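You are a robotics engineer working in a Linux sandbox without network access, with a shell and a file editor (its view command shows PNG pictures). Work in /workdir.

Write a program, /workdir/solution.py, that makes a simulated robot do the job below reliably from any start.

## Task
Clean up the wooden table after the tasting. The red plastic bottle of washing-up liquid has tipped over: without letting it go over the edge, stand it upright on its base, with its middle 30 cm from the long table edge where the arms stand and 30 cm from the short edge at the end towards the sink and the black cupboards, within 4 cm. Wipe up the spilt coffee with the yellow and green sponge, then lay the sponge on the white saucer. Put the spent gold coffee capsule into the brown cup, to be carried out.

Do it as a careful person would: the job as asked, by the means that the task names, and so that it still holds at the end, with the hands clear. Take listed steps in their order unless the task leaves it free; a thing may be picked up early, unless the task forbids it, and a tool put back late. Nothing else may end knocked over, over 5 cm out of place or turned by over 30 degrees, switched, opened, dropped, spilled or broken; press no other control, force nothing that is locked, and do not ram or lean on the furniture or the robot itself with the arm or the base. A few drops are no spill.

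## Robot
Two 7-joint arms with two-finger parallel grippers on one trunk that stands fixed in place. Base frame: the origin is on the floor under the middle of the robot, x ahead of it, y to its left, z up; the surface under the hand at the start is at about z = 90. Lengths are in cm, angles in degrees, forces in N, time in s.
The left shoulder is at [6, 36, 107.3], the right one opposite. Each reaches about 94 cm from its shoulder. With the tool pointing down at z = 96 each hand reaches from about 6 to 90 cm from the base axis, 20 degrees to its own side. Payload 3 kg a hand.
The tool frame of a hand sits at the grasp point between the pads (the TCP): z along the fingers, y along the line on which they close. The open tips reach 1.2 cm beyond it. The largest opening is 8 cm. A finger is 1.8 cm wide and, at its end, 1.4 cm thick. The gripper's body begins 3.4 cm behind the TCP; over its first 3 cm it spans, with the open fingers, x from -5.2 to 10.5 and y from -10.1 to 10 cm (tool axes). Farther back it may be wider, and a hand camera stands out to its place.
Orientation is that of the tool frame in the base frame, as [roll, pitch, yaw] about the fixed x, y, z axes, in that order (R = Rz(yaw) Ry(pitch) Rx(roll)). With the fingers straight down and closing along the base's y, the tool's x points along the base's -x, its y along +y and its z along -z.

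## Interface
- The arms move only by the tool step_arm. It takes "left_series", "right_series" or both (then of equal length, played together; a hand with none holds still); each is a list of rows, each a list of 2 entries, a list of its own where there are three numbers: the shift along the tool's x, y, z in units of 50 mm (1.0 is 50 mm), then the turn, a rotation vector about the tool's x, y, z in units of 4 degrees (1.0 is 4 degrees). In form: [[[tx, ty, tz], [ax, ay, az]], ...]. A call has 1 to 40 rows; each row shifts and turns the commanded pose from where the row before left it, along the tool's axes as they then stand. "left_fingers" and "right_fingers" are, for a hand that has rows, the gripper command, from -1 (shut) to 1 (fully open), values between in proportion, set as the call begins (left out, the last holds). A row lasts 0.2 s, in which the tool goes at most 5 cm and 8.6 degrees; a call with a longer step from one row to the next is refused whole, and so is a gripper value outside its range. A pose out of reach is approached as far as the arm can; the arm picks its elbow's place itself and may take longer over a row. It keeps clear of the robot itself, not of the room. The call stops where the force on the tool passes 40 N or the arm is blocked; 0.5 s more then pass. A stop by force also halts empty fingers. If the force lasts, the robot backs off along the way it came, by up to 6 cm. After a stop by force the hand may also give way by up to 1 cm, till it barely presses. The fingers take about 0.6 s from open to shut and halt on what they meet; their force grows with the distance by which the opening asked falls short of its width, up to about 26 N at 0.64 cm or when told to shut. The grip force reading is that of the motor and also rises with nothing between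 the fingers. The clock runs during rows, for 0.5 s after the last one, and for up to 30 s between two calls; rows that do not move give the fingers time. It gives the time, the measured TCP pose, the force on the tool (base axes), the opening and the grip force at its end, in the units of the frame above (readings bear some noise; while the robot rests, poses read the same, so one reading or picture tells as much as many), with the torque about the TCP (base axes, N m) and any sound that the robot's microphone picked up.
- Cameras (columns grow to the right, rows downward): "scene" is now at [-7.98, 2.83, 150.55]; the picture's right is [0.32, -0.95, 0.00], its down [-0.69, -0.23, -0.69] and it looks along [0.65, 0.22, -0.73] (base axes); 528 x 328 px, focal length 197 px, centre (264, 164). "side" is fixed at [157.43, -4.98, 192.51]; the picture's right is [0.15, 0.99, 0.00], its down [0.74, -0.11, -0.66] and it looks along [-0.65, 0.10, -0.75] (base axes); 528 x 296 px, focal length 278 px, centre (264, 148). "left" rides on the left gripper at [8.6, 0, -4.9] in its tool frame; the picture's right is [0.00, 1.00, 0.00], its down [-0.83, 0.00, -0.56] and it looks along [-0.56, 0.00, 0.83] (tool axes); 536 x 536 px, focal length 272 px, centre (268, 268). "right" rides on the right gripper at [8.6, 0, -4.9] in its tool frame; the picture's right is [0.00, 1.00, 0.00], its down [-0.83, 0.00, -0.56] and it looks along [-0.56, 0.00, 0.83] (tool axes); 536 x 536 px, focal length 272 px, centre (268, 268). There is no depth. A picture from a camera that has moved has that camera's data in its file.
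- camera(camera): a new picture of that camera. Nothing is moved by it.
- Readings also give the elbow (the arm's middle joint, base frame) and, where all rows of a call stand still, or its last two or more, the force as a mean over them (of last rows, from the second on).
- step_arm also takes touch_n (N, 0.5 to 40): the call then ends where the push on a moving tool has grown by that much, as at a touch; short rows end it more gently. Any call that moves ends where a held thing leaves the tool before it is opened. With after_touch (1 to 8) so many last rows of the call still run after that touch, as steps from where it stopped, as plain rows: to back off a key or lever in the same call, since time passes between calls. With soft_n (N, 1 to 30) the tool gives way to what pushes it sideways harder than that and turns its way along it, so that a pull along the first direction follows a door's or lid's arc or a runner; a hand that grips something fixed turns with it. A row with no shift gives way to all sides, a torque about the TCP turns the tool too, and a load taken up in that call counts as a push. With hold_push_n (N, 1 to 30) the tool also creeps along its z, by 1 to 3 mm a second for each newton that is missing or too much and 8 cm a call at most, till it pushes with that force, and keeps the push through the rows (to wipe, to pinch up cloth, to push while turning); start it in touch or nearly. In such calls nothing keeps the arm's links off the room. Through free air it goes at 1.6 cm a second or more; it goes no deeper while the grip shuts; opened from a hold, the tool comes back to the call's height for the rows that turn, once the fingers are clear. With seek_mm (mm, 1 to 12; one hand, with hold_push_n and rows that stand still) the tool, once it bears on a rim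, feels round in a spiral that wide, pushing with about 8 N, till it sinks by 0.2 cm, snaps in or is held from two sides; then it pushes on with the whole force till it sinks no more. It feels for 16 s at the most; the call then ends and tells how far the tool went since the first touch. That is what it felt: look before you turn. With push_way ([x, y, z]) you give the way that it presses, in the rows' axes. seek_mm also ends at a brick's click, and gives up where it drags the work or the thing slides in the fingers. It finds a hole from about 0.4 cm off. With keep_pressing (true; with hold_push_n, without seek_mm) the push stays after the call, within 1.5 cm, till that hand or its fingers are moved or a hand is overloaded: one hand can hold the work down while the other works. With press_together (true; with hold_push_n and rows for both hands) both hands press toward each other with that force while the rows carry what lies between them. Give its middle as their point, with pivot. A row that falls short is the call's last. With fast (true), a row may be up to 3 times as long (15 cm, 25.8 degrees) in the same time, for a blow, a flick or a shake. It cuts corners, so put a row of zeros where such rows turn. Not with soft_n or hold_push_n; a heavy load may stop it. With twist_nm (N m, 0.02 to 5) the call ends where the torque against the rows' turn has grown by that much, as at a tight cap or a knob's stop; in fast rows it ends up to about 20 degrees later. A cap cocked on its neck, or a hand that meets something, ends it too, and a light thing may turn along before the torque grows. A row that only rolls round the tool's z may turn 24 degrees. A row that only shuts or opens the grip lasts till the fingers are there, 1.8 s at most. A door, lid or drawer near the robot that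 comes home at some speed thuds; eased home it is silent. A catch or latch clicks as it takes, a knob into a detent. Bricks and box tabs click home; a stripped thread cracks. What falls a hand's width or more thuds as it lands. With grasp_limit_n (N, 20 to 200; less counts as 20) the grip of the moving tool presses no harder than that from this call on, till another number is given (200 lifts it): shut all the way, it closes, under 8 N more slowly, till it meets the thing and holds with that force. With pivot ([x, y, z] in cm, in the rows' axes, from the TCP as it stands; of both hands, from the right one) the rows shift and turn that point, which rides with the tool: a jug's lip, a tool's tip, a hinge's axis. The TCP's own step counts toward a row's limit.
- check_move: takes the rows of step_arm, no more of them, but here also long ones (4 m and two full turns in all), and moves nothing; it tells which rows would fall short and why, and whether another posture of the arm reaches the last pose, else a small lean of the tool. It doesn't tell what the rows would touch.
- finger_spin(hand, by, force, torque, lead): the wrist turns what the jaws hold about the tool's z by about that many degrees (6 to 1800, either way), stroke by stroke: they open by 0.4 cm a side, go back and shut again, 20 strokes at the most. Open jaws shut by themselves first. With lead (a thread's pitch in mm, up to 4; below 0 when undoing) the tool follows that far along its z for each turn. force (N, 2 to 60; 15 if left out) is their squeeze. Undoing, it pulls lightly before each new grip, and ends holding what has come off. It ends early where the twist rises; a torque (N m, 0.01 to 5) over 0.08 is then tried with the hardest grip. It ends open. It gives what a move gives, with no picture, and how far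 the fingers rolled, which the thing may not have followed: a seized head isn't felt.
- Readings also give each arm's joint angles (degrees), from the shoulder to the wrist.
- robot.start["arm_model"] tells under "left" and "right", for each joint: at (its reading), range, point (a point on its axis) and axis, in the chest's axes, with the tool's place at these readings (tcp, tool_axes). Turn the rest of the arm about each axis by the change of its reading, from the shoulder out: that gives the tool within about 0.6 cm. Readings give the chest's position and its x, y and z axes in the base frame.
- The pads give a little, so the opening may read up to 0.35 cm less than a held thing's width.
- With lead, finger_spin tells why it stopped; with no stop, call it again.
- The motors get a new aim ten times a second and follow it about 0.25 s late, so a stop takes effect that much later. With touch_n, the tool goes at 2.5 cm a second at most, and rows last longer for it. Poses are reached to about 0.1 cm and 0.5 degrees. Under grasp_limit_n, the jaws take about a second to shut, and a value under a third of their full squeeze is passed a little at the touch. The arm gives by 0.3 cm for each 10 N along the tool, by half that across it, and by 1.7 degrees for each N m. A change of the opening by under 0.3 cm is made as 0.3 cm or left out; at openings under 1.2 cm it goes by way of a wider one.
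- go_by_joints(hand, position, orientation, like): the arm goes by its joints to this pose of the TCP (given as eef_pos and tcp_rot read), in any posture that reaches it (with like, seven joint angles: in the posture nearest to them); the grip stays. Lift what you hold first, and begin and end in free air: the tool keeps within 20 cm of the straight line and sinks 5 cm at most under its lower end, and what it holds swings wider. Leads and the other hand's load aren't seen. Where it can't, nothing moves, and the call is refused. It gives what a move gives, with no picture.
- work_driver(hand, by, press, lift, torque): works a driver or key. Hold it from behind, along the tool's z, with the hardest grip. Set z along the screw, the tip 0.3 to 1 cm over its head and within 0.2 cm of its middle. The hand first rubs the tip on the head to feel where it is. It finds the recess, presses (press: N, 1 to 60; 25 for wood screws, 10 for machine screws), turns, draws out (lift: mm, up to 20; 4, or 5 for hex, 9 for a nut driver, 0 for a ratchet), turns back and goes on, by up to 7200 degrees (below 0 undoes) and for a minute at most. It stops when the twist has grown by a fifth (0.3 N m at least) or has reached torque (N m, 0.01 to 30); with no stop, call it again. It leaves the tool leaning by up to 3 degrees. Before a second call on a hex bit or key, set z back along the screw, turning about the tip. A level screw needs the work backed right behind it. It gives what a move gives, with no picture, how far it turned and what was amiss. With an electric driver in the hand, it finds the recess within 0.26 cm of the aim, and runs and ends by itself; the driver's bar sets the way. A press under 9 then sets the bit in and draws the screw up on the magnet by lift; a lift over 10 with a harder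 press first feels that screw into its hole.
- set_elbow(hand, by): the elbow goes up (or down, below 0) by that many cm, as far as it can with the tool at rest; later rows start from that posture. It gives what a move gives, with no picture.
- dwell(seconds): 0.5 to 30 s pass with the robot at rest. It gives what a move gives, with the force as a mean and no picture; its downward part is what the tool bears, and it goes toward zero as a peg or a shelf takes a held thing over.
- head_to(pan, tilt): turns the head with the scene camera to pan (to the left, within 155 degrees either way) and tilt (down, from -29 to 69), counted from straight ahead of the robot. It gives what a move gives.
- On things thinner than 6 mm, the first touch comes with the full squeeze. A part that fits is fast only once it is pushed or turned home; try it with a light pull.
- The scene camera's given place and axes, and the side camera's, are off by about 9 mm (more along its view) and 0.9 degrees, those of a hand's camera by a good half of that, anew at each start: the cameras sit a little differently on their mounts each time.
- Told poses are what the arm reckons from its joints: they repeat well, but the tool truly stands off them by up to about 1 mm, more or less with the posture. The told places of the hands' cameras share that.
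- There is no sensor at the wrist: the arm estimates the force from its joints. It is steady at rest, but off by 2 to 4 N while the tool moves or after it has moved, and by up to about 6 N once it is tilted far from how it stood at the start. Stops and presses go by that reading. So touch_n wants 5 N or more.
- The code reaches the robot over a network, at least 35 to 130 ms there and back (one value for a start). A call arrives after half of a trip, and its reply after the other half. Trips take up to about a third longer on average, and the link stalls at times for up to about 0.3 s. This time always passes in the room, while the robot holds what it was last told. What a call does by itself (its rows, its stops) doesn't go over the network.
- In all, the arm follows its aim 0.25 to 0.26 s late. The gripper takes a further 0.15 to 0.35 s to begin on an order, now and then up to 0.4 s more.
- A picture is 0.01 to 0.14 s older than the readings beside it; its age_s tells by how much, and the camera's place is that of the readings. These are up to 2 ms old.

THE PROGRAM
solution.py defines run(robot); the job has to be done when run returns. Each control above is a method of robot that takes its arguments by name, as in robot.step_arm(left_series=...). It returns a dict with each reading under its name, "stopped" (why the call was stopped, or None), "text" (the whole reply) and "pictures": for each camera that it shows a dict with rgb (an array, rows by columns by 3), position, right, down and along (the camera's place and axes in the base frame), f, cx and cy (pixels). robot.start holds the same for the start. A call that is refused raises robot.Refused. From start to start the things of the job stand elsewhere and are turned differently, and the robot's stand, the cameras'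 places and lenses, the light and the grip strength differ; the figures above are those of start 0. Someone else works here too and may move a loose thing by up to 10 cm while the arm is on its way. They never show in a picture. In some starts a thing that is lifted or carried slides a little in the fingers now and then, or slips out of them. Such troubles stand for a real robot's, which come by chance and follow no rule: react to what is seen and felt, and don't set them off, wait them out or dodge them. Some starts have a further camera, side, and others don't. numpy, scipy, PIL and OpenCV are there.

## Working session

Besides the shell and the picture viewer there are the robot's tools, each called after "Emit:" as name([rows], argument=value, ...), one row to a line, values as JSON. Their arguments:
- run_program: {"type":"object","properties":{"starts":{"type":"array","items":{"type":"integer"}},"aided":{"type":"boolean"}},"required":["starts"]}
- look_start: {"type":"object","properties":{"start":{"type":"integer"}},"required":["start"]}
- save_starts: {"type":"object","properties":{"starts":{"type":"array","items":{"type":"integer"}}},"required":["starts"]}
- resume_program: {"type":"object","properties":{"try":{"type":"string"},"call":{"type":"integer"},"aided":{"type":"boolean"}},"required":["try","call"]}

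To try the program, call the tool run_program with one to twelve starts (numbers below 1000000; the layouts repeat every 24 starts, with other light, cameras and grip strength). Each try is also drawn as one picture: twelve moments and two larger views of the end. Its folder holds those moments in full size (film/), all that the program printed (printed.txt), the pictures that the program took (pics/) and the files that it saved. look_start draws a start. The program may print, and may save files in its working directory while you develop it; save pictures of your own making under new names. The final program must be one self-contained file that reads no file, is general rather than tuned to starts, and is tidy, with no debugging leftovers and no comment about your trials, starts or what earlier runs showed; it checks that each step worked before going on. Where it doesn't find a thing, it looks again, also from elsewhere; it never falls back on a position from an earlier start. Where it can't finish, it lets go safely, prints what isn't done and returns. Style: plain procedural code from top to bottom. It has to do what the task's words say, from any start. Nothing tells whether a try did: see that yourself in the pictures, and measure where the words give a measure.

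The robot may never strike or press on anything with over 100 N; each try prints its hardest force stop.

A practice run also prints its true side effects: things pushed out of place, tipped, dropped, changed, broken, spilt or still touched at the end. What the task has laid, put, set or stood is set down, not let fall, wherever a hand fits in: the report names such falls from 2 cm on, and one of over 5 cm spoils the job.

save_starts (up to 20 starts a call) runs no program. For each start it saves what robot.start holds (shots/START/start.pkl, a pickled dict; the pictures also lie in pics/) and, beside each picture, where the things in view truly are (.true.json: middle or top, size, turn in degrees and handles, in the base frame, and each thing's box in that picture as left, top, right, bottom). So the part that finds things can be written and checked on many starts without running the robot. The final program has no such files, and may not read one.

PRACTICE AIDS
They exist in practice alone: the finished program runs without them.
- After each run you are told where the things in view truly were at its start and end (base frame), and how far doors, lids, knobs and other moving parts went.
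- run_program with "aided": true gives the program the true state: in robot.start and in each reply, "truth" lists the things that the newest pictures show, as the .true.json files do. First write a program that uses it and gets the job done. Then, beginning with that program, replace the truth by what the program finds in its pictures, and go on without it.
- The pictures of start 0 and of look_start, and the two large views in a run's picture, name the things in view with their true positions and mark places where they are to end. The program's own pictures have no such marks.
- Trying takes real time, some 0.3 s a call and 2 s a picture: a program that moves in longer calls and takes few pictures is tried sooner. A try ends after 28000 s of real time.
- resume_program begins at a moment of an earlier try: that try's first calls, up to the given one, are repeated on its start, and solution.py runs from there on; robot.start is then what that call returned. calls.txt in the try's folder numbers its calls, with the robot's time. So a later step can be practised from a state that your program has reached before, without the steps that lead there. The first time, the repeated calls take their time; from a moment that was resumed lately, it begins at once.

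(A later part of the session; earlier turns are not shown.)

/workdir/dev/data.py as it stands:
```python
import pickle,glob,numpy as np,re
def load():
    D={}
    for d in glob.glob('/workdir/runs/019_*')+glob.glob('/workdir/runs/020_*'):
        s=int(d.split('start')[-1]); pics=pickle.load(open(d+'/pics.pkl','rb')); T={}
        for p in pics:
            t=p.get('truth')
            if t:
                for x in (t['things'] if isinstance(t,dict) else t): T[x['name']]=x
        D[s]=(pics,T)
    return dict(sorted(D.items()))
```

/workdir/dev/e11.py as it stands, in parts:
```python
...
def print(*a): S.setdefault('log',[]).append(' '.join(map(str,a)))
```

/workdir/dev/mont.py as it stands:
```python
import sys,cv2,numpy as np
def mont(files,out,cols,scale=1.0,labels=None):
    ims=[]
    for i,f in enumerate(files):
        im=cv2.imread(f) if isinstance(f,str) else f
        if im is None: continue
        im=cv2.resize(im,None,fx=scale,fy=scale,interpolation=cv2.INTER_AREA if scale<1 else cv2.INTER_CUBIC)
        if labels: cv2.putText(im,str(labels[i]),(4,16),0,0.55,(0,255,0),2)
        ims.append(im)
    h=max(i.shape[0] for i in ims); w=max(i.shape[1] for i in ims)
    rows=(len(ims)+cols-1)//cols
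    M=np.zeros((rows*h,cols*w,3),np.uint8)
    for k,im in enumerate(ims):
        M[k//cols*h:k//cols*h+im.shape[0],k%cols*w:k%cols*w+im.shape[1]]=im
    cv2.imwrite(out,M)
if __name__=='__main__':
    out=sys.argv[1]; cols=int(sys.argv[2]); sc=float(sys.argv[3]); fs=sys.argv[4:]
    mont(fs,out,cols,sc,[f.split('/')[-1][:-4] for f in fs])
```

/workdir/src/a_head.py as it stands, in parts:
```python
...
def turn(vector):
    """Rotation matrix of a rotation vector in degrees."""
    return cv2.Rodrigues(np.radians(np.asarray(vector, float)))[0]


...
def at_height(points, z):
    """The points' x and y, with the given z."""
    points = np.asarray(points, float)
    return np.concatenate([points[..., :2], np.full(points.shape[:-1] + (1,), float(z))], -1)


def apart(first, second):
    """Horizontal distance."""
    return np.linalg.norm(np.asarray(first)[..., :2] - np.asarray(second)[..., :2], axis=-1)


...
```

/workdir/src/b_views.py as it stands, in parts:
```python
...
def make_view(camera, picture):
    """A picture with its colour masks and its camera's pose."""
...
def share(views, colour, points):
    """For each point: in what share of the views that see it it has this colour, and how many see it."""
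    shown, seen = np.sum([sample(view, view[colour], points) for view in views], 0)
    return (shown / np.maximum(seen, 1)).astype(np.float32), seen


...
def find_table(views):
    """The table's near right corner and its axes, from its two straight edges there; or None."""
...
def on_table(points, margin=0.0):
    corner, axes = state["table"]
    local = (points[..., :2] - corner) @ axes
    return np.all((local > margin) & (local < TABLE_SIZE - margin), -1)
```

View /workdir/dev/m.png

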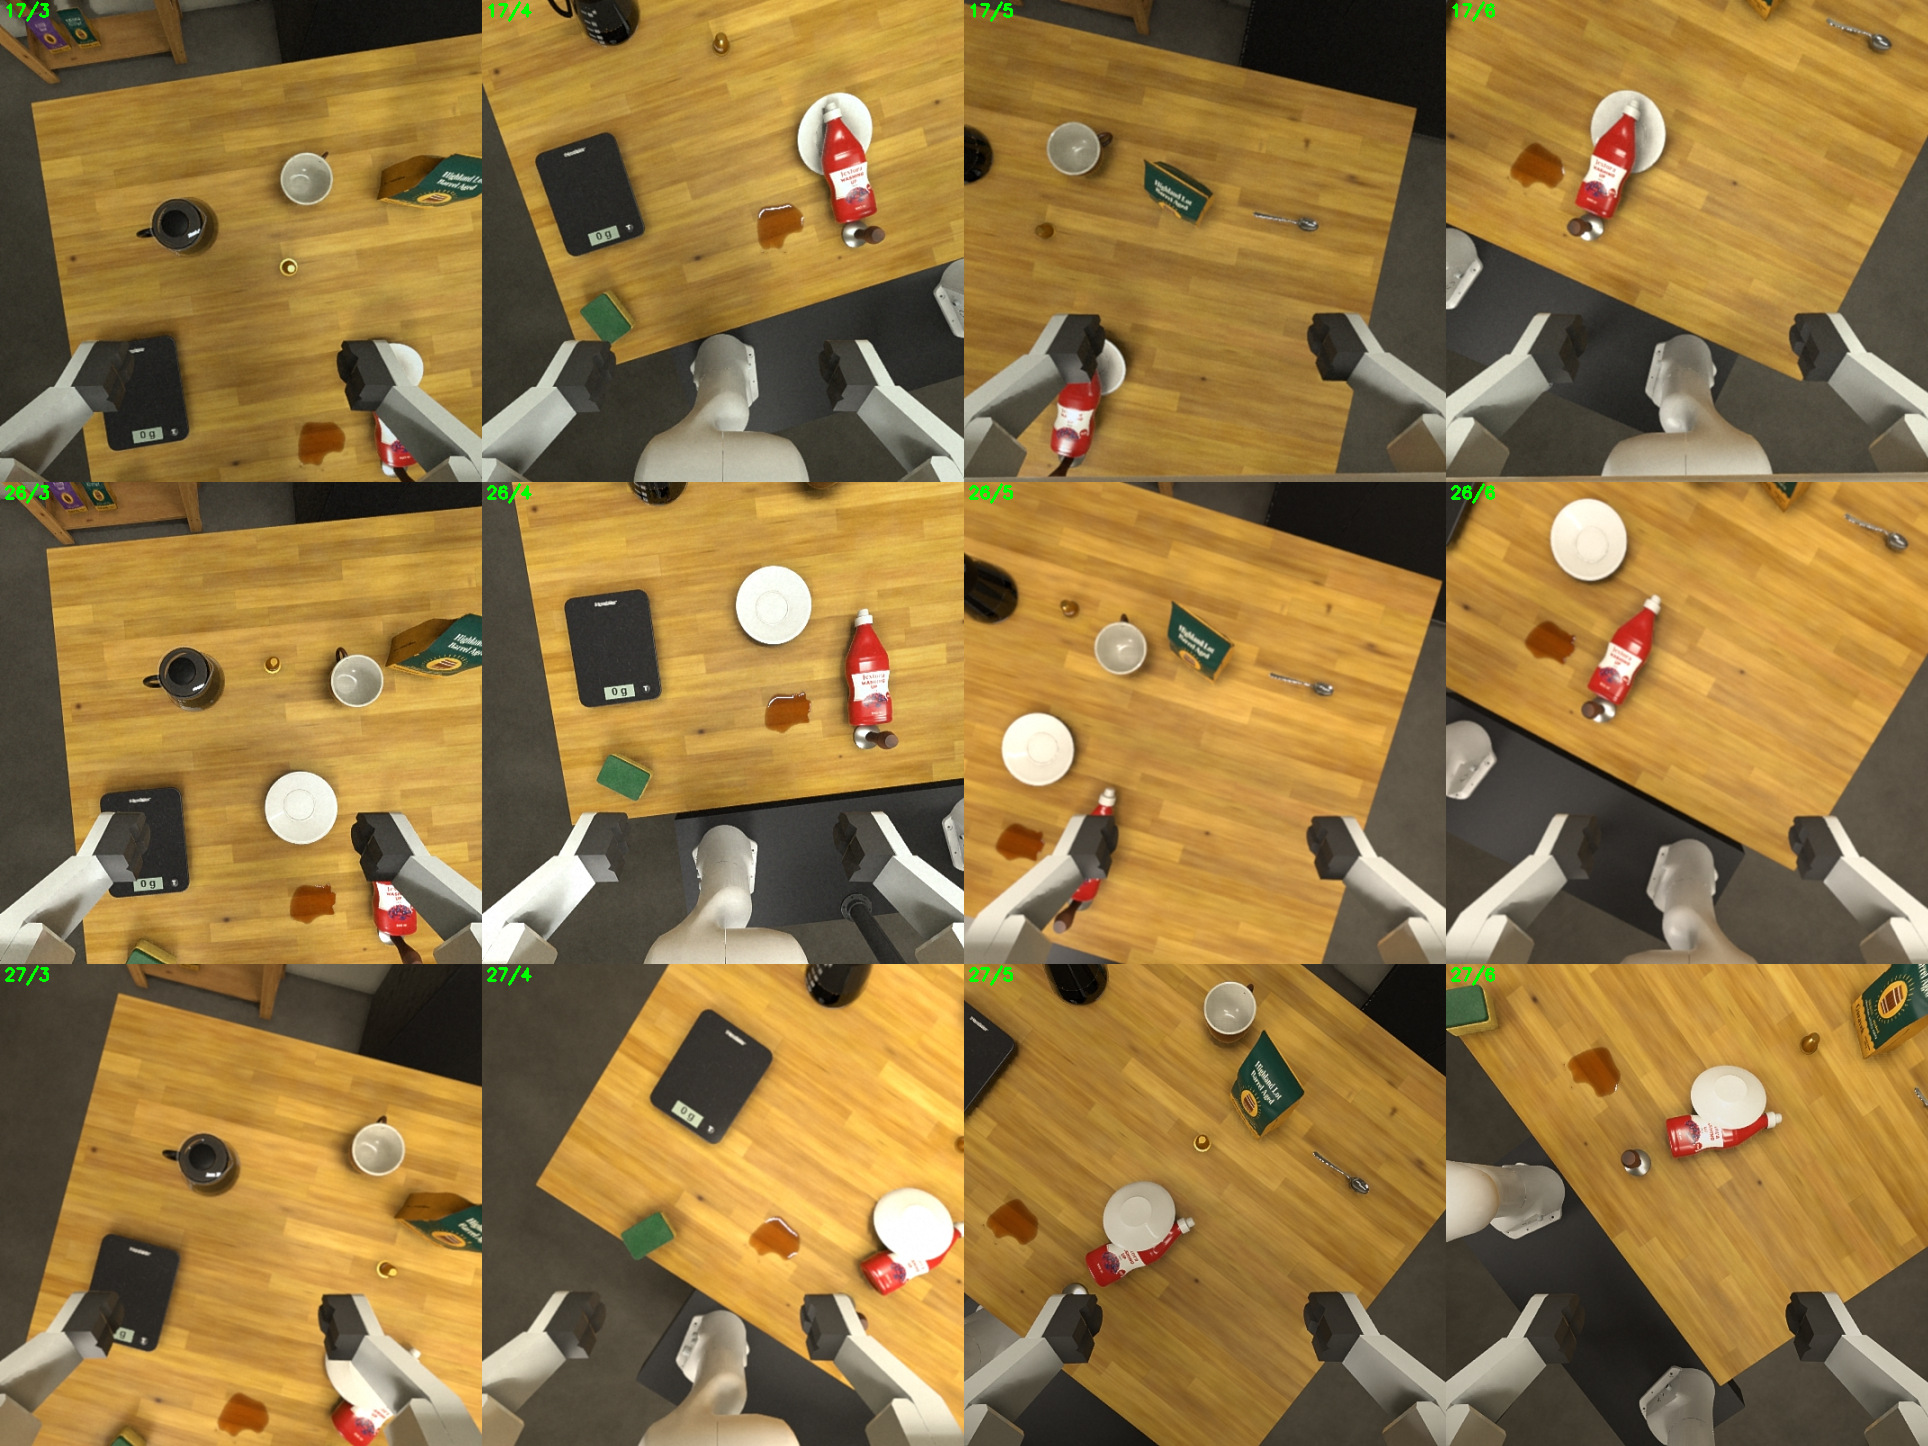

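```bash
cd /workdir && python3 - <<'E'
import sys; sys.path.insert(0,'/workdir/dev')
from data import *
D=load()
for s in sorted(D,key=lambda s:s%24):
    T=D[s][1]; c=lambda n:'(%3.0f,%3.0f)'%tuple(T[n]['centre'][:2]) if n in T else '  none   '
    t=T['tasting table']['top']
    print('%2d'%(s%24),'tab(%3.0f,%3.0f)'%(t[0],t[1]),'bot',c('washing-up liquid'),'%4.0f'%(T['washing-up liquid']['yaw']+90),'tam',c('tamper'),'sau',c('saucer'),'%3d'%T['saucer']['tilt'],'spo',c('sponge'),'cap',c('coffee capsule'),'cup',c('coffee cup'),'bag',c('coffee bag'),'jug',c('coffee server'),'sca',c('kitchen scale'))
import pickle
print(pickle.load(open('/workdir/shots/0/start.pkl','rb'))['arm_model'])
E
cat > dev/t7.py <<'E'
import sys; sys.path.insert(0,'dev')
from data import *
import cv2
from mont import mont
D=load(); ims=[];lab=[]
for s in sorted(D,key=lambda s:s%24):
    pics,T=D[s]
    X,Y=np.meshgrid(np.arange(122,10,-0.35),np.arange(95,-90,-0.35),indexing='ij'); P=np.stack([X,Y,0*X+91],-1)
    out=np.zeros(X.shape+(3,),np.uint8); best=np.full(X.shape,1e9)
    for p in pics[3:7]:
        A=np.array([p['right'],p['down'],p['along']]).T; L=(P-p['position'])@A; uv=(L[...,:2]/L[...,2:]*p['f']+[p['cx'],p['cy']]).astype(np.float32)
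        ok=(uv[...,0]>0)&(uv[...,0]<535)&(uv[...,1]>0)&(uv[...,1]<370); d=np.linalg.norm(P-p['position'],axis=-1)+1e3*(uv[...,1]>330)+1e9*~ok
        im=cv2.remap(p['rgb'],uv,None,cv2.INTER_LINEAR); m=d<best; out[m]=im[m]; best[m]=d[m]
    ims.append(np.ascontiguousarray(out[...,::-1])); lab.append(s%24)
mont(ims,'dev/m.png',4,0.9,lab)
E
python3 dev/t7.py
```

```text
 0 tab( 70, 22) bot ( 50, 13)   -1 tam ( 36, 13) sau ( 77, 36)   0 spo ( 29, 53) cap ( 64, 10) cup ( 98, 23) bag ( 89,  7) jug ( 88, 54) sca ( 60, 63)
 1 tab( 70, 12) bot ( 46,  7)   -1 tam ( 32,  7) sau ( 55, 33)   0 spo ( 30, 57) cap ( 62, 15) cup ( 96, 21) bag ( 89, -3) jug ( 88, 44) sca ( 56, 57)
 2 tab( 75,  8) bot ( 51,  2)   -1 tam ( 37,  2) sau ( 65, 19)   0 spo ( 35, 53) cap ( 96, 22) cup ( 91,  7) bag ( 94, -8) jug ( 93, 39) sca ( 61, 52)
 3 tab( 70, 32) bot ( 53, 18)  -25 tam ( 35, 23) sau ( 57, 23) 160 spo ( 25, 66) cap ( 77, 22) cup (101, 32) bag ( 89, 17) jug ( 88, 64) sca ( 59, 73)
 4 tab( 70, 12) bot ( 55,  3)   -1 tam ( 41,  3) sau ( 63, 23)   0 spo ( 43, 41) cap ( 71, 39) cup ( 91, 18) bag ( 89, -3) jug ( 88, 44) sca ( 65, 53)
 5 tab( 70,-28) bot ( 56,-37)   -1 tam ( 42,-37) sau ( 66,-12)   0 spo ( 25, -4) cap ( 84,-16) cup ( 99,-20) bag ( 89,-43) jug ( 88,  4) sca ( 66, 13)
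 6 tab( 70,  2) bot ( 59, -7)    0 tam ( 43, -7) sau ( 56, 10)   0 spo ( 44, 38) cap ( 76,-50) cup ( 94,  7) bag ( 89,-13) jug ( 88, 34) sca ( 67, 43)
 7 tab( 70, -8) bot ( 50,-17)   -1 tam ( 36,-17) sau ( 65, 11)   0 spo ( 25, 35) cap ( 76,  7) cup ( 92, -4) bag ( 89,-23) jug ( 88, 24) sca ( 60, 33)
 8 tab( 75,  7) bot ( 51,  2)   -1 tam ( 37,  2) sau ( 74, 30)   0 spo ( 48, 36) cap ( 69,  6) cup ( 95, 22) bag ( 94, -8) jug ( 93, 39) sca ( 61, 52)
 9 tab( 70, 12) bot ( 49,  3)   -1 tam ( 35,  3) sau ( 61, 17)   0 spo ( 39, 56) cap ( 77, 40) cup (100, 21) bag ( 89, -3) jug ( 88, 44) sca ( 59, 53)
10 tab( 70, 12) bot ( 54,  3)   -1 tam ( 40,  3) sau ( 60, 33)   0 spo ( 39, 37) cap ( 78, 23) cup ( 99, 16) bag ( 89, -3) jug ( 88, 44) sca ( 64, 53)
11 tab( 80,  7) bot ( 57,  0)  -16 tam ( 42,  1) sau ( 69,  8)   0 spo ( 44, 62) cap ( 90, -7) cup ( 97,  9) bag ( 99, -8) jug ( 98, 39) sca ( 66, 51)
12 tab( 70, 12) bot ( 48, 11)    4 tam ( 32, 10) sau ( 58,  8)  22 spo ( 34, 67) cap ( 71, 44) cup ( 96, 26) bag ( 89, -3) jug ( 88, 44) sca ( 56, 60)
13 tab( 70, 12) bot ( 49,  3)   -1 tam ( 35,  3) sau ( 60, 12)   0 spo ( 29, 24) cap ( 70, -2) cup ( 84, 19) bag ( 89, -3) jug ( 88, 44) sca ( 59, 53)
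14 tab( 70,  2) bot ( 54, -9)   -6 tam ( 39, -7) sau ( 56, -3) 159 spo ( 45, 27) cap ( 83, -0) cup ( 96, 11) bag ( 89,-13) jug ( 88, 34) sca ( 63, 43)
15 tab( 70, -8) bot ( 46,-10)   -1 tam ( 32,-10) sau ( 59,  4)   0 spo ( 33, 21) cap ( 79, -4) cup ( 93, -2) bag ( 89,-23) jug ( 88, 24) sca ( 56, 40)
16 tab( 80,  2) bot ( 56, -4)   -1 tam ( 42, -4) sau ( 69, 25)   0 spo ( 36, 24) cap ( 58, 10) cup ( 92,  7) bag ( 99,-13) jug ( 98, 34) sca ( 66, 46)
17 tab( 70,  2) bot ( 47, -2)    0 tam ( 32, -2) sau ( 52, -2)  14 spo ( 31, 53) cap ( 77, 14) cup ( 94,  8) bag ( 89,-13) jug ( 88, 34) sca ( 56, 48)
18 tab( 70,-28) bot ( 56,-37)   -1 tam ( 42,-37) sau ( 63,-19)   0 spo ( 30, -4) cap ( 89,-12) cup ( 99,-29) bag ( 89,-43) jug ( 88,  4) sca ( 66, 13)
19 tab( 70,  8) bot ( 47,  3)  -18 tam ( 32,  4) sau ( 55,  6) 160 spo ( 34, 31) cap ( 51, 30) cup ( 95, 24) bag ( 89, -8) jug ( 88, 39) sca ( 56, 54)
20 tab( 70,  2) bot ( 55, -7)   -1 tam ( 41, -7) sau ( 53, 25)   0 spo ( 35, 40) cap ( 60, -2) cup ( 94, 15) bag ( 89,-13) jug ( 88, 34) sca ( 65, 43)
21 tab( 75, 12) bot ( 59,  3)   -1 tam ( 45,  3) sau ( 66, 20)   0 spo ( 36, 37) cap ( 77,  5) cup ( 95, 27) bag ( 94, -3) jug ( 93, 44) sca ( 70, 53)
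22 tab( 70,  2) bot ( 56, -7)   -1 tam ( 42, -7) sau ( 56, 12)   0 spo ( 44, 52) cap ( 74,-12) cup ( 92, 10) bag ( 89,-13) jug ( 88, 34) sca ( 66, 43)
23 tab( 70, 22) bot ( 50, 13)   -1 tam ( 36, 13) sau ( 65, 44)   0 spo ( 35, 72) cap ( 65, 14) cup (100, 30) bag ( 89,  7) jug ( 88, 54) sca ( 60, 63)
{'left': {'at': [-15.45, -18.58, -1.09, 110.97, -0.35, 87.59, -16.48], 'range': [[-164.0, 164.0], [-99.0, 99.0], [-164.0, 164.0], [6.0, 174.0], [-164.0, 164.0], [-33.0, 179.0], [-209.0, 119.0]], 'point': [[6.0, 36.0, 0.0], [6.0, 36.0, 0.0], [-3.71, 33.32, 29.95], [3.79, 35.55, 32.58], [40.89, 46.58, 39.22], [40.89, 46.58, 39.22], [49.34, 49.08, 28.53]], 'axis': [[0.0, 0.0, -1.0], [-0.2665, 0.9638, 0.0], [0.3071, 0.0849, -0.9479], [-0.2839, 0.9588, -0.0061], [-0.9581, -0.2834, 0.0417], [-0.2836, 0.9589, 0.0001], [-0.0004, -0.0002, 1.0]], 'slides': [False, False, False, False, False, False, False], 'tcp': [49.34, 49.08, 18.53], 'tool_axes': [[-1.0, 0.0001, -0.0004], [0.0001, 1.0, 0.0002], [0.0004, 0.0002, -1.0]]}, 'right': {'at': [33.7, -0.55, 5.01, 86.41, 0.07, 94.15, 38.71], 'range': [[-164.0, 164.0], [-99.0, 99.0], [-164.0, 164.0], [6.0, 174.0], [-164.0, 164.0], [-33.0, 179.0], [-209.0, 119.0]], 'point': [[6.0, -36.0, 0.0], [6.0, -36.0, 0.0], [5.75, -36.17, 31.6], [12.19, -31.01, 31.68], [41.61, -7.42, 42.67], [41.61, -7.42, 42.67], [48.47, -1.92, 31.97]], 'axis': [[0.0, 0.0, 1.0], [-0.5548, 0.832, 0.0], [-0.0079, -0.0053, 1.0], [-0.6253, 0.7803, -0.0008], [0.7783, 0.6238, 0.0721], [-0.6254, 0.7803, 0.0004], [-0.0006, 0.0001, -1.0]], 'slides': [False, False, False, False, False, False, False], 'tcp': [48.46, -1.92, 21.97], 'tool_axes': [[-1.0, 0.0, 0.0006], [0.0, 1.0, 0.0001], [-0.0006, 0.0001, -1.0]]}}
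```

View /workdir/dev/m.png

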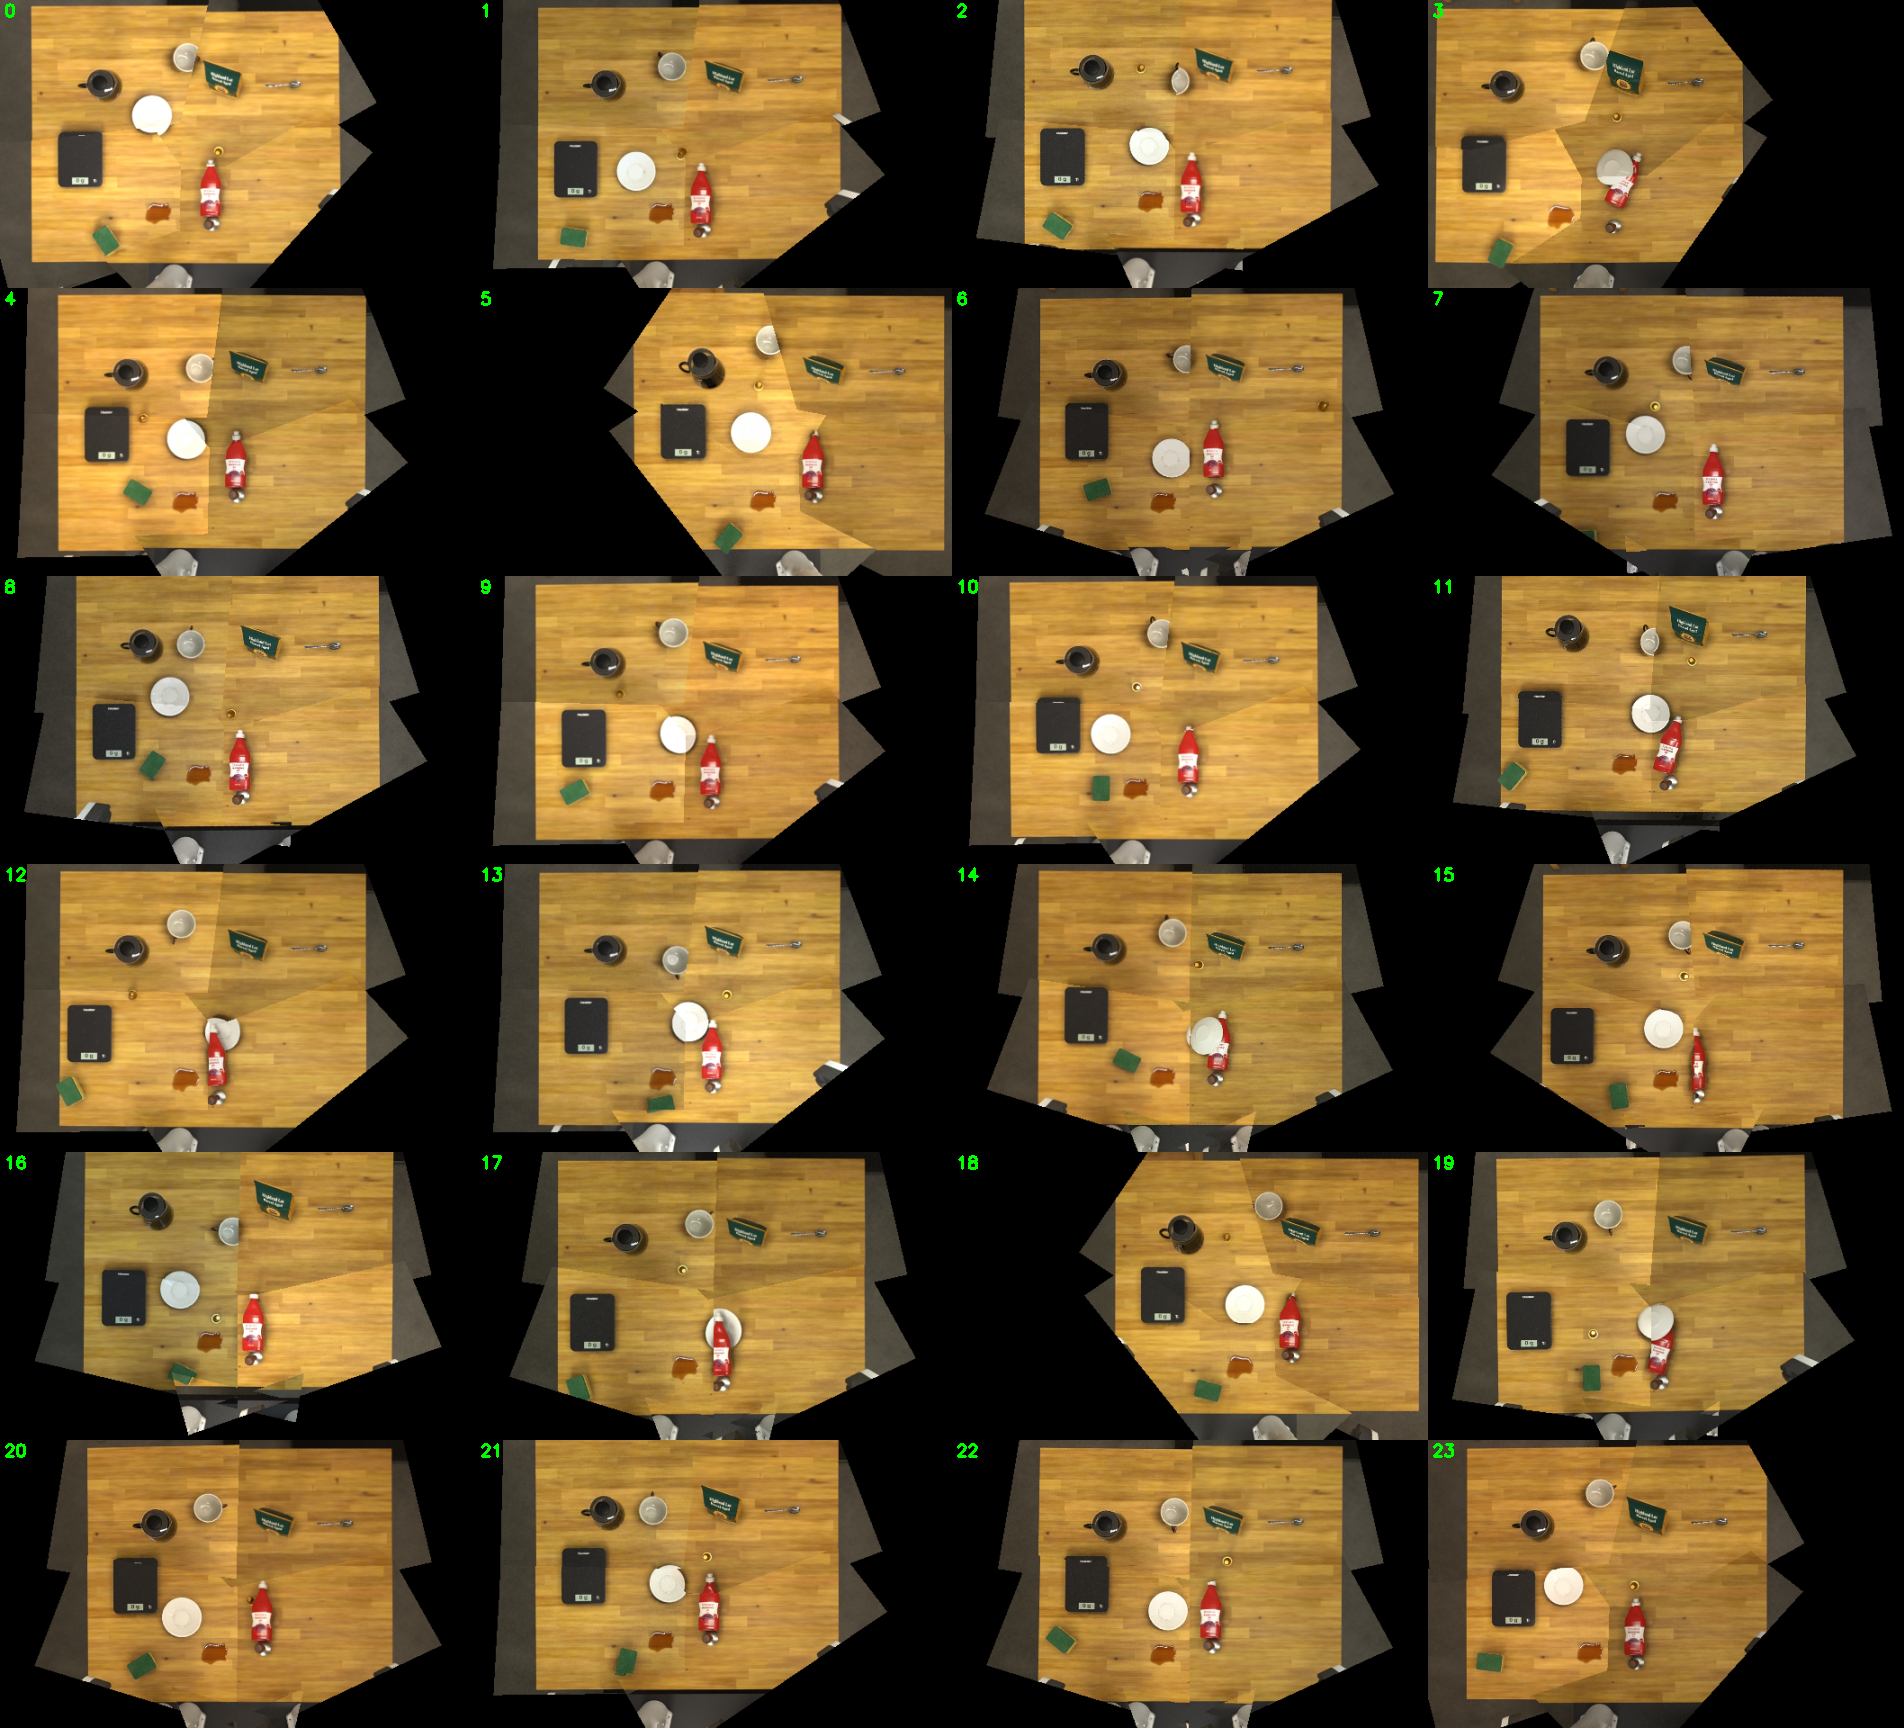

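```bash
cd /workdir && cat > dev/t8.py <<'E'
import sys,time; sys.path.insert(0,'dev')
from data import *
from mont import mont
for f in ('a_head','b_views','c_things'): exec(open(f'src/{f}.py').read())
np.set_printoptions(precision=1,suppress=True,linewidth=250)
D=load(); M=pickle.load(open('dev/mounts.pkl','rb'))
def carve(views):
    for v in views:
        w=v['wood']
        v['bare']=ndimage.binary_erosion(ndimage.binary_opening(w,iterations=3),iterations=1)
    solid=on_table(GRID,1.0); H=np.full(GRID.shape[:2],TABLE_Z,np.float32)
    for z in np.arange(TABLE_Z+0.5,TABLE_Z+24,0.5):
        bare,seen=share(views,'bare',at_height(GRID[solid],z))
        solid[solid]=(bare==0)&(seen>0)
        H[solid]=z+0.5
    return H
ims=[];lab=[]
for s in sorted(D,key=lambda s:s%24)[int(sys.argv[1]):int(sys.argv[2])]:
    pics,T=D[s]
    state['mounts']=M[s]; V=[make_view(p['cam'],p) for p in pics]; S=V[3:7]; state['table']=find_table(S)
    t0=time.time(); H=carve(S+V[1:3]*int(sys.argv[3]))
    im=cv2.applyColorMap(((H-90)*10).astype(np.uint8),cv2.COLORMAP_TURBO); im[H==90]=0
    im=cv2.resize(im,None,fx=3,fy=3,interpolation=cv2.INTER_NEAREST)
    px=lambda p:(int((p[1]+105)*6+1),int((p[0]-5)*6+1))
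    out=''
    for n in ('coffee bag','kitchen scale','tamper','server lid','coffee server'):
        t=T[n]; c=np.array(t['centre']); R=turn(t['yaw']*UP)
        P=[c+R@(np.array([a,b,0])*t['size'])/2 for a,b in((1,1),(1,-1),(-1,-1),(-1,1))]
        cv2.polylines(im,[np.array([px(p) for p in P])],True,(255,255,255),1)
        out+=' %s %.1f/%.1f'%(n,H[apart(GRID,c)<3].max(),t['foot_top_z'][1])
    print(s%24,out)
    y0=int((T['tasting table']['top'][1]+105-62)*6)
    ims.append(np.ascontiguousarray(im[60:660,y0:y0+750][::-1,::-1])); lab.append(s%24)
mont(ims,'dev/m.png',4,0.64,lab)
E
python3 dev/t8.py 0 12 0
```

```text
0  coffee bag 112.5/108.4 kitchen scale 113.5/91.8 tamper 111.5/98.2 server lid 114.0/102.8 coffee server 114.0/101.9
1  coffee bag 114.0/108.4 kitchen scale 112.5/91.8 tamper 100.5/98.2 server lid 114.0/102.8 coffee server 114.0/101.9
2  coffee bag 114.0/108.4 kitchen scale 112.0/91.8 tamper 100.0/98.2 server lid 114.0/102.8 coffee server 114.0/101.9
3  coffee bag 111.5/108.4 kitchen scale 114.0/91.8 tamper 111.5/98.2 server lid 114.0/102.8 coffee server 114.0/101.9
4  coffee bag 114.0/108.4 kitchen scale 111.0/91.8 tamper 100.5/98.2 server lid 114.0/102.8 coffee server 114.0/101.9
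5  coffee bag 114.0/108.4 kitchen scale 109.0/91.8 tamper 99.5/98.2 server lid 113.0/102.8 coffee server 112.0/101.9
6  coffee bag 114.0/108.4 kitchen scale 110.5/91.8 tamper 100.5/98.2 server lid 114.0/102.8 coffee server 114.0/101.9
7  coffee bag 114.0/108.4 kitchen scale 112.0/91.8 tamper 100.0/98.2 server lid 102.0/102.8 coffee server 103.5/101.9
8  coffee bag 114.0/108.4 kitchen scale 111.5/91.8 tamper 100.0/98.2 server lid 114.0/102.8 coffee server 114.0/101.9
9  coffee bag 114.0/108.4 kitchen scale 113.5/91.8 tamper 100.0/98.2 server lid 114.0/102.8 coffee server 114.0/101.9
10  coffee bag 114.0/108.4 kitchen scale 112.0/91.8 tamper 100.5/98.2 server lid 114.0/102.8 coffee server 114.0/101.9
11  coffee bag 112.0/108.4 kitchen scale 111.5/91.8 tamper 100.5/98.2 server lid 114.0/102.8 coffee server 114.0/101.9
```

View /workdir/dev/m.png

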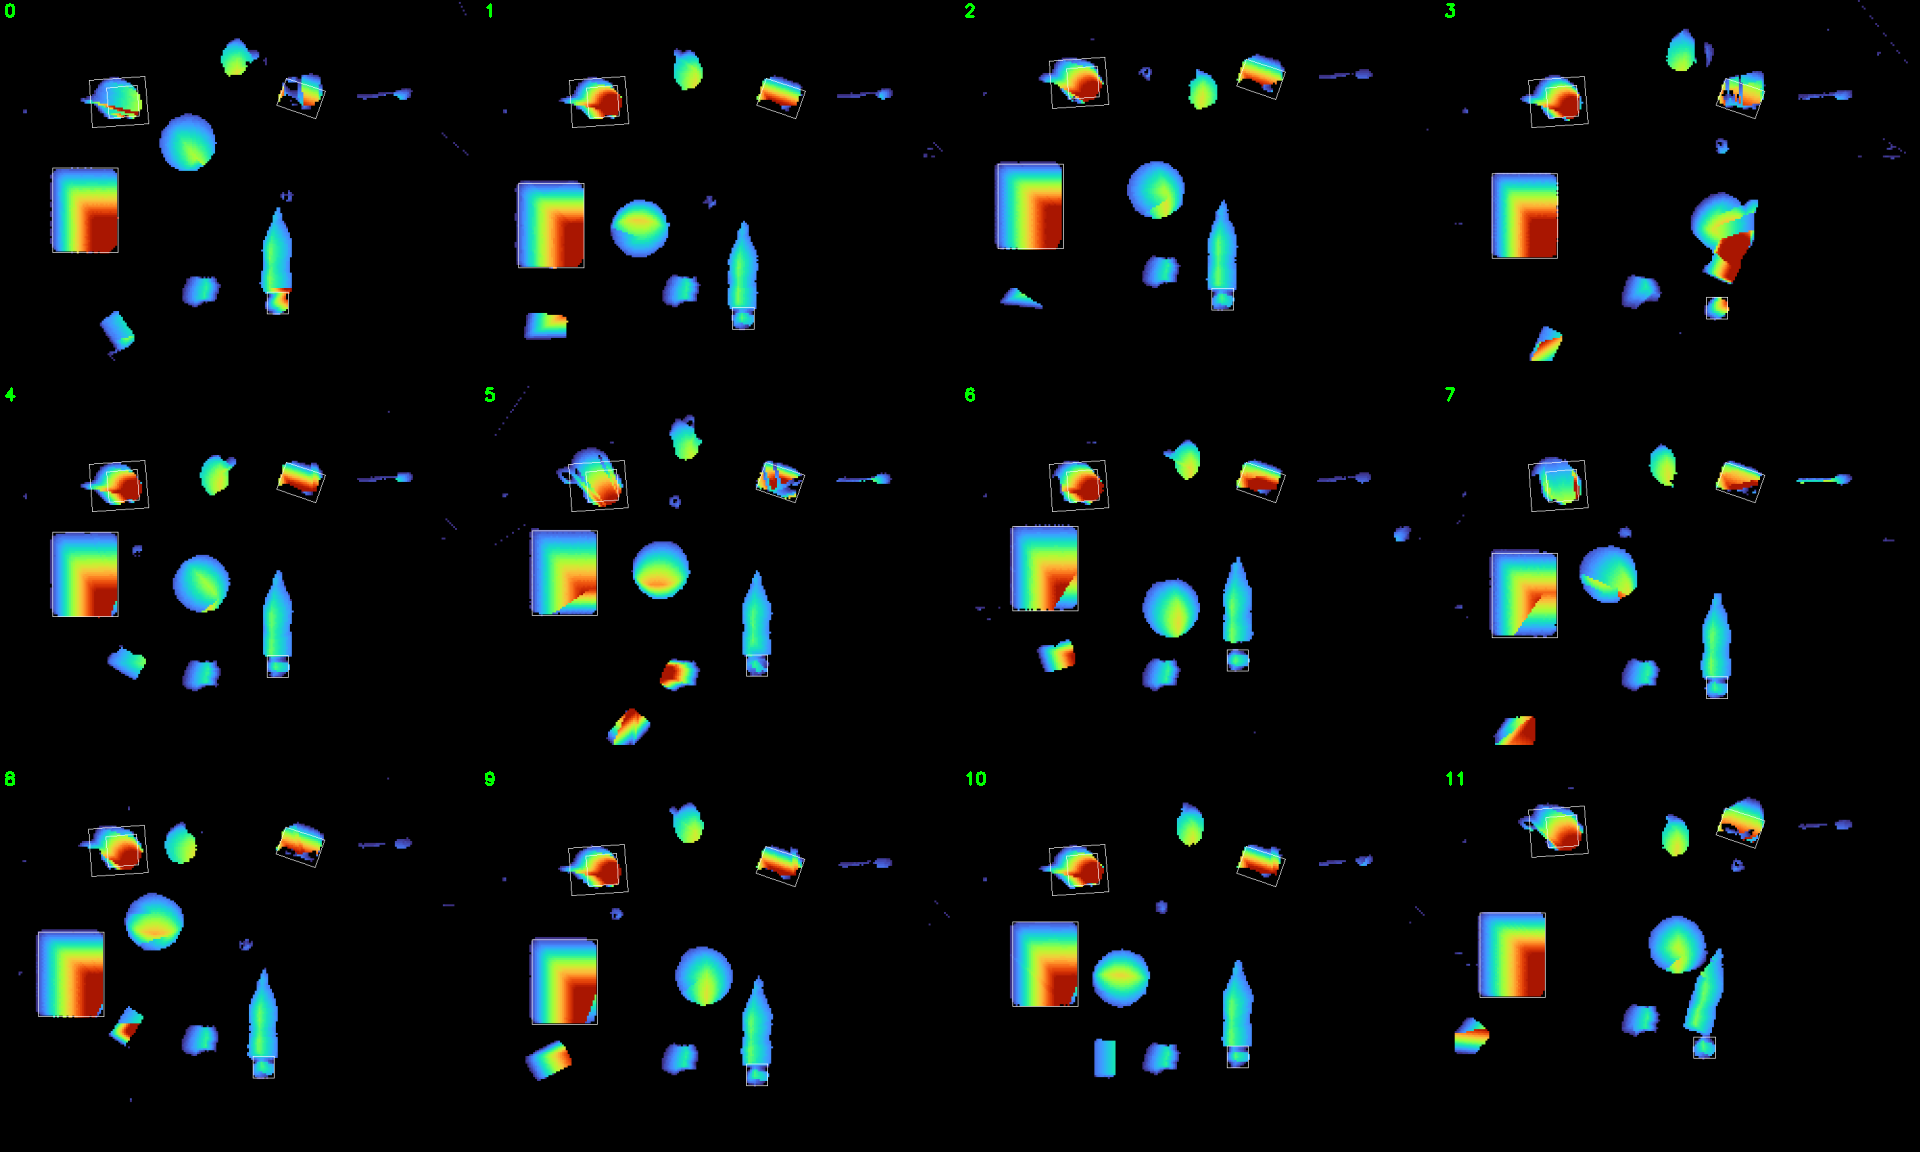

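```bash
cd /workdir && ls runs | tr '\n' ' '; for d in runs/00[3-9]* runs/01[0-8]*; do echo $d $(ls $d/pics | wc -l); done | tr '\n' ';'; cat dev/e2.py | head -40
```

```text
003_start0 004_start0 005_start0 006_start0 007_start10 008_start14 008_start19 008_start3 009_start1 009_start10 009_start2 009_start20 009_start21 009_start4 010_start14 011_start1 011_start10 011_start12 011_start14 011_start4 012_start14 013_start19 014_start19 015_start12 015_start17 016_start12 017_start12 018_start0 018_start3 018_start5 019_start25 019_start26 019_start27 019_start28 019_start30 019_start31 019_start32 019_start33 019_start34 019_start35 019_start36 019_start37 020_start16 020_start17 020_start18 020_start19 020_start20 020_start21 020_start22 020_start23 020_start24 020_start29 020_start38 020_start39 runs/003_start0 38;runs/004_start0 34;runs/005_start0 12;runs/006_start0 38;runs/007_start10 26;runs/008_start14 20;runs/008_start19 20;runs/008_start3 20;runs/009_start1 10;runs/009_start10 10;runs/009_start2 10;runs/009_start20 10;runs/009_start21 10;runs/009_start4 10;runs/010_start14 8;runs/011_start1 10;runs/011_start10 10;runs/011_start12 8;runs/011_start14 8;runs/011_start4 10;runs/012_start14 0;runs/013_start19 0;runs/014_start19 0;runs/015_start12 20;runs/015_start17 20;runs/016_start12 0;runs/017_start12 0;runs/018_start0 24;runs/018_start3 24;runs/018_start5 24;def run(robot):
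    S['robot']=robot; note(robot.start); S['model']=robot.start['arm_model']
    B=truth('washing-up liquid'); b=np.array(B['centre']); hd=B['yaw']+90
    ax=np.array([np.cos(np.radians(hd)),np.sin(np.radians(hd)),0])
    T=truth('tasting table')['top']; goal=np.array([T[0]-20,T[1]-30,90.])
    move('left',[35,50,125])
    g=b+ax*(7.0-11.25)+[0,0,0.2]; R=frame(hd,98)
    swing('right',g+[0,0,20],R,[40,20,0,90,0,90,-140])
    # look at the right hand from the left
    swing('left',g+[0,32,22],frame(-90,0),[-30,20,0,110,-90,90,0]); shot('left')
    move('left',g+[0,35,8]); 
    move('right',g+[0,0,6]); shot('right')
    move('right',g,step=1,touch_n=8); shot('right'); shot('left')
    grip('right',-1,6); shot('right'); tell('washing-up liquid')
    move('right',g+[0,0,3],step=0.6); print(robot.dwell(seconds=1)['right_force']); shot('right'); tell('washing-up liquid')
    move('right',g+[0,0,14],step=2)
    move('right',goal+[0,0,17],step=2.5)
    az=np.degrees(np.arctan2(goal[1]+36,goal[0]-6))
    swing('right',goal+[0,0,17],frame(az+60,8),[az-20,13,0,137,94,79,31]); shot('right'); shot('left'); shot('scene'); tell('washing-up liquid')
    move('right',goal+[0,0,9],step=2); r=robot.dwell(seconds=1); print(r['right_force'],r['right_torque'])
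    move('right',goal+[0,0,6],step=0.3,touch_n=6); shot('scene'); shot('side'); tell('washing-up liquid')
    grip('right',1,6); shot('right'); tell('washing-up liquid')
    p,R=pose('right'); move('right',p-R[:,2]*8,step=1.5); move('right',p-R[:,2]*8+[0,0,20]); shot('scene'); tell('washing-up liquid')ls: cannot access 'runs/012_start14/pics': No such file or directory
ls: cannot access 'runs/013_start19/pics': No such file or directory
ls: cannot access 'runs/014_start19/pics': No such file or directory
ls: cannot access 'runs/016_start12/pics': No such file or directory
ls: cannot access 'runs/017_start12/pics': No such file or directory
```

```bash
cd /workdir && ls runs/004_start0/pics runs/003_start0/pics | grep png | tr '\n' ' '; python3 dev/mont.py dev/m.png 4 0.9 $(ls runs/004_start0/pics/*.png | head -12)
```

```text
000_left.png 000_right.png 000_scene.png 000_side.png 001_right.png 005_right.png 007_right.png 009_right.png 012_right.png 014_right.png 016_right.png 019_left.png 021_left.png 023_left.png 144_left.png 146_left.png 148_left.png 149_scene.png 150_side.png 000_left.png 000_right.png 000_scene.png 000_side.png 006_left.png 009_right.png 012_right.png 013_left.png 015_right.png 019_right.png 024_right.png 025_left.png 026_scene.png 031_scene.png 032_side.png 034_right.png 038_scene.png 
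```

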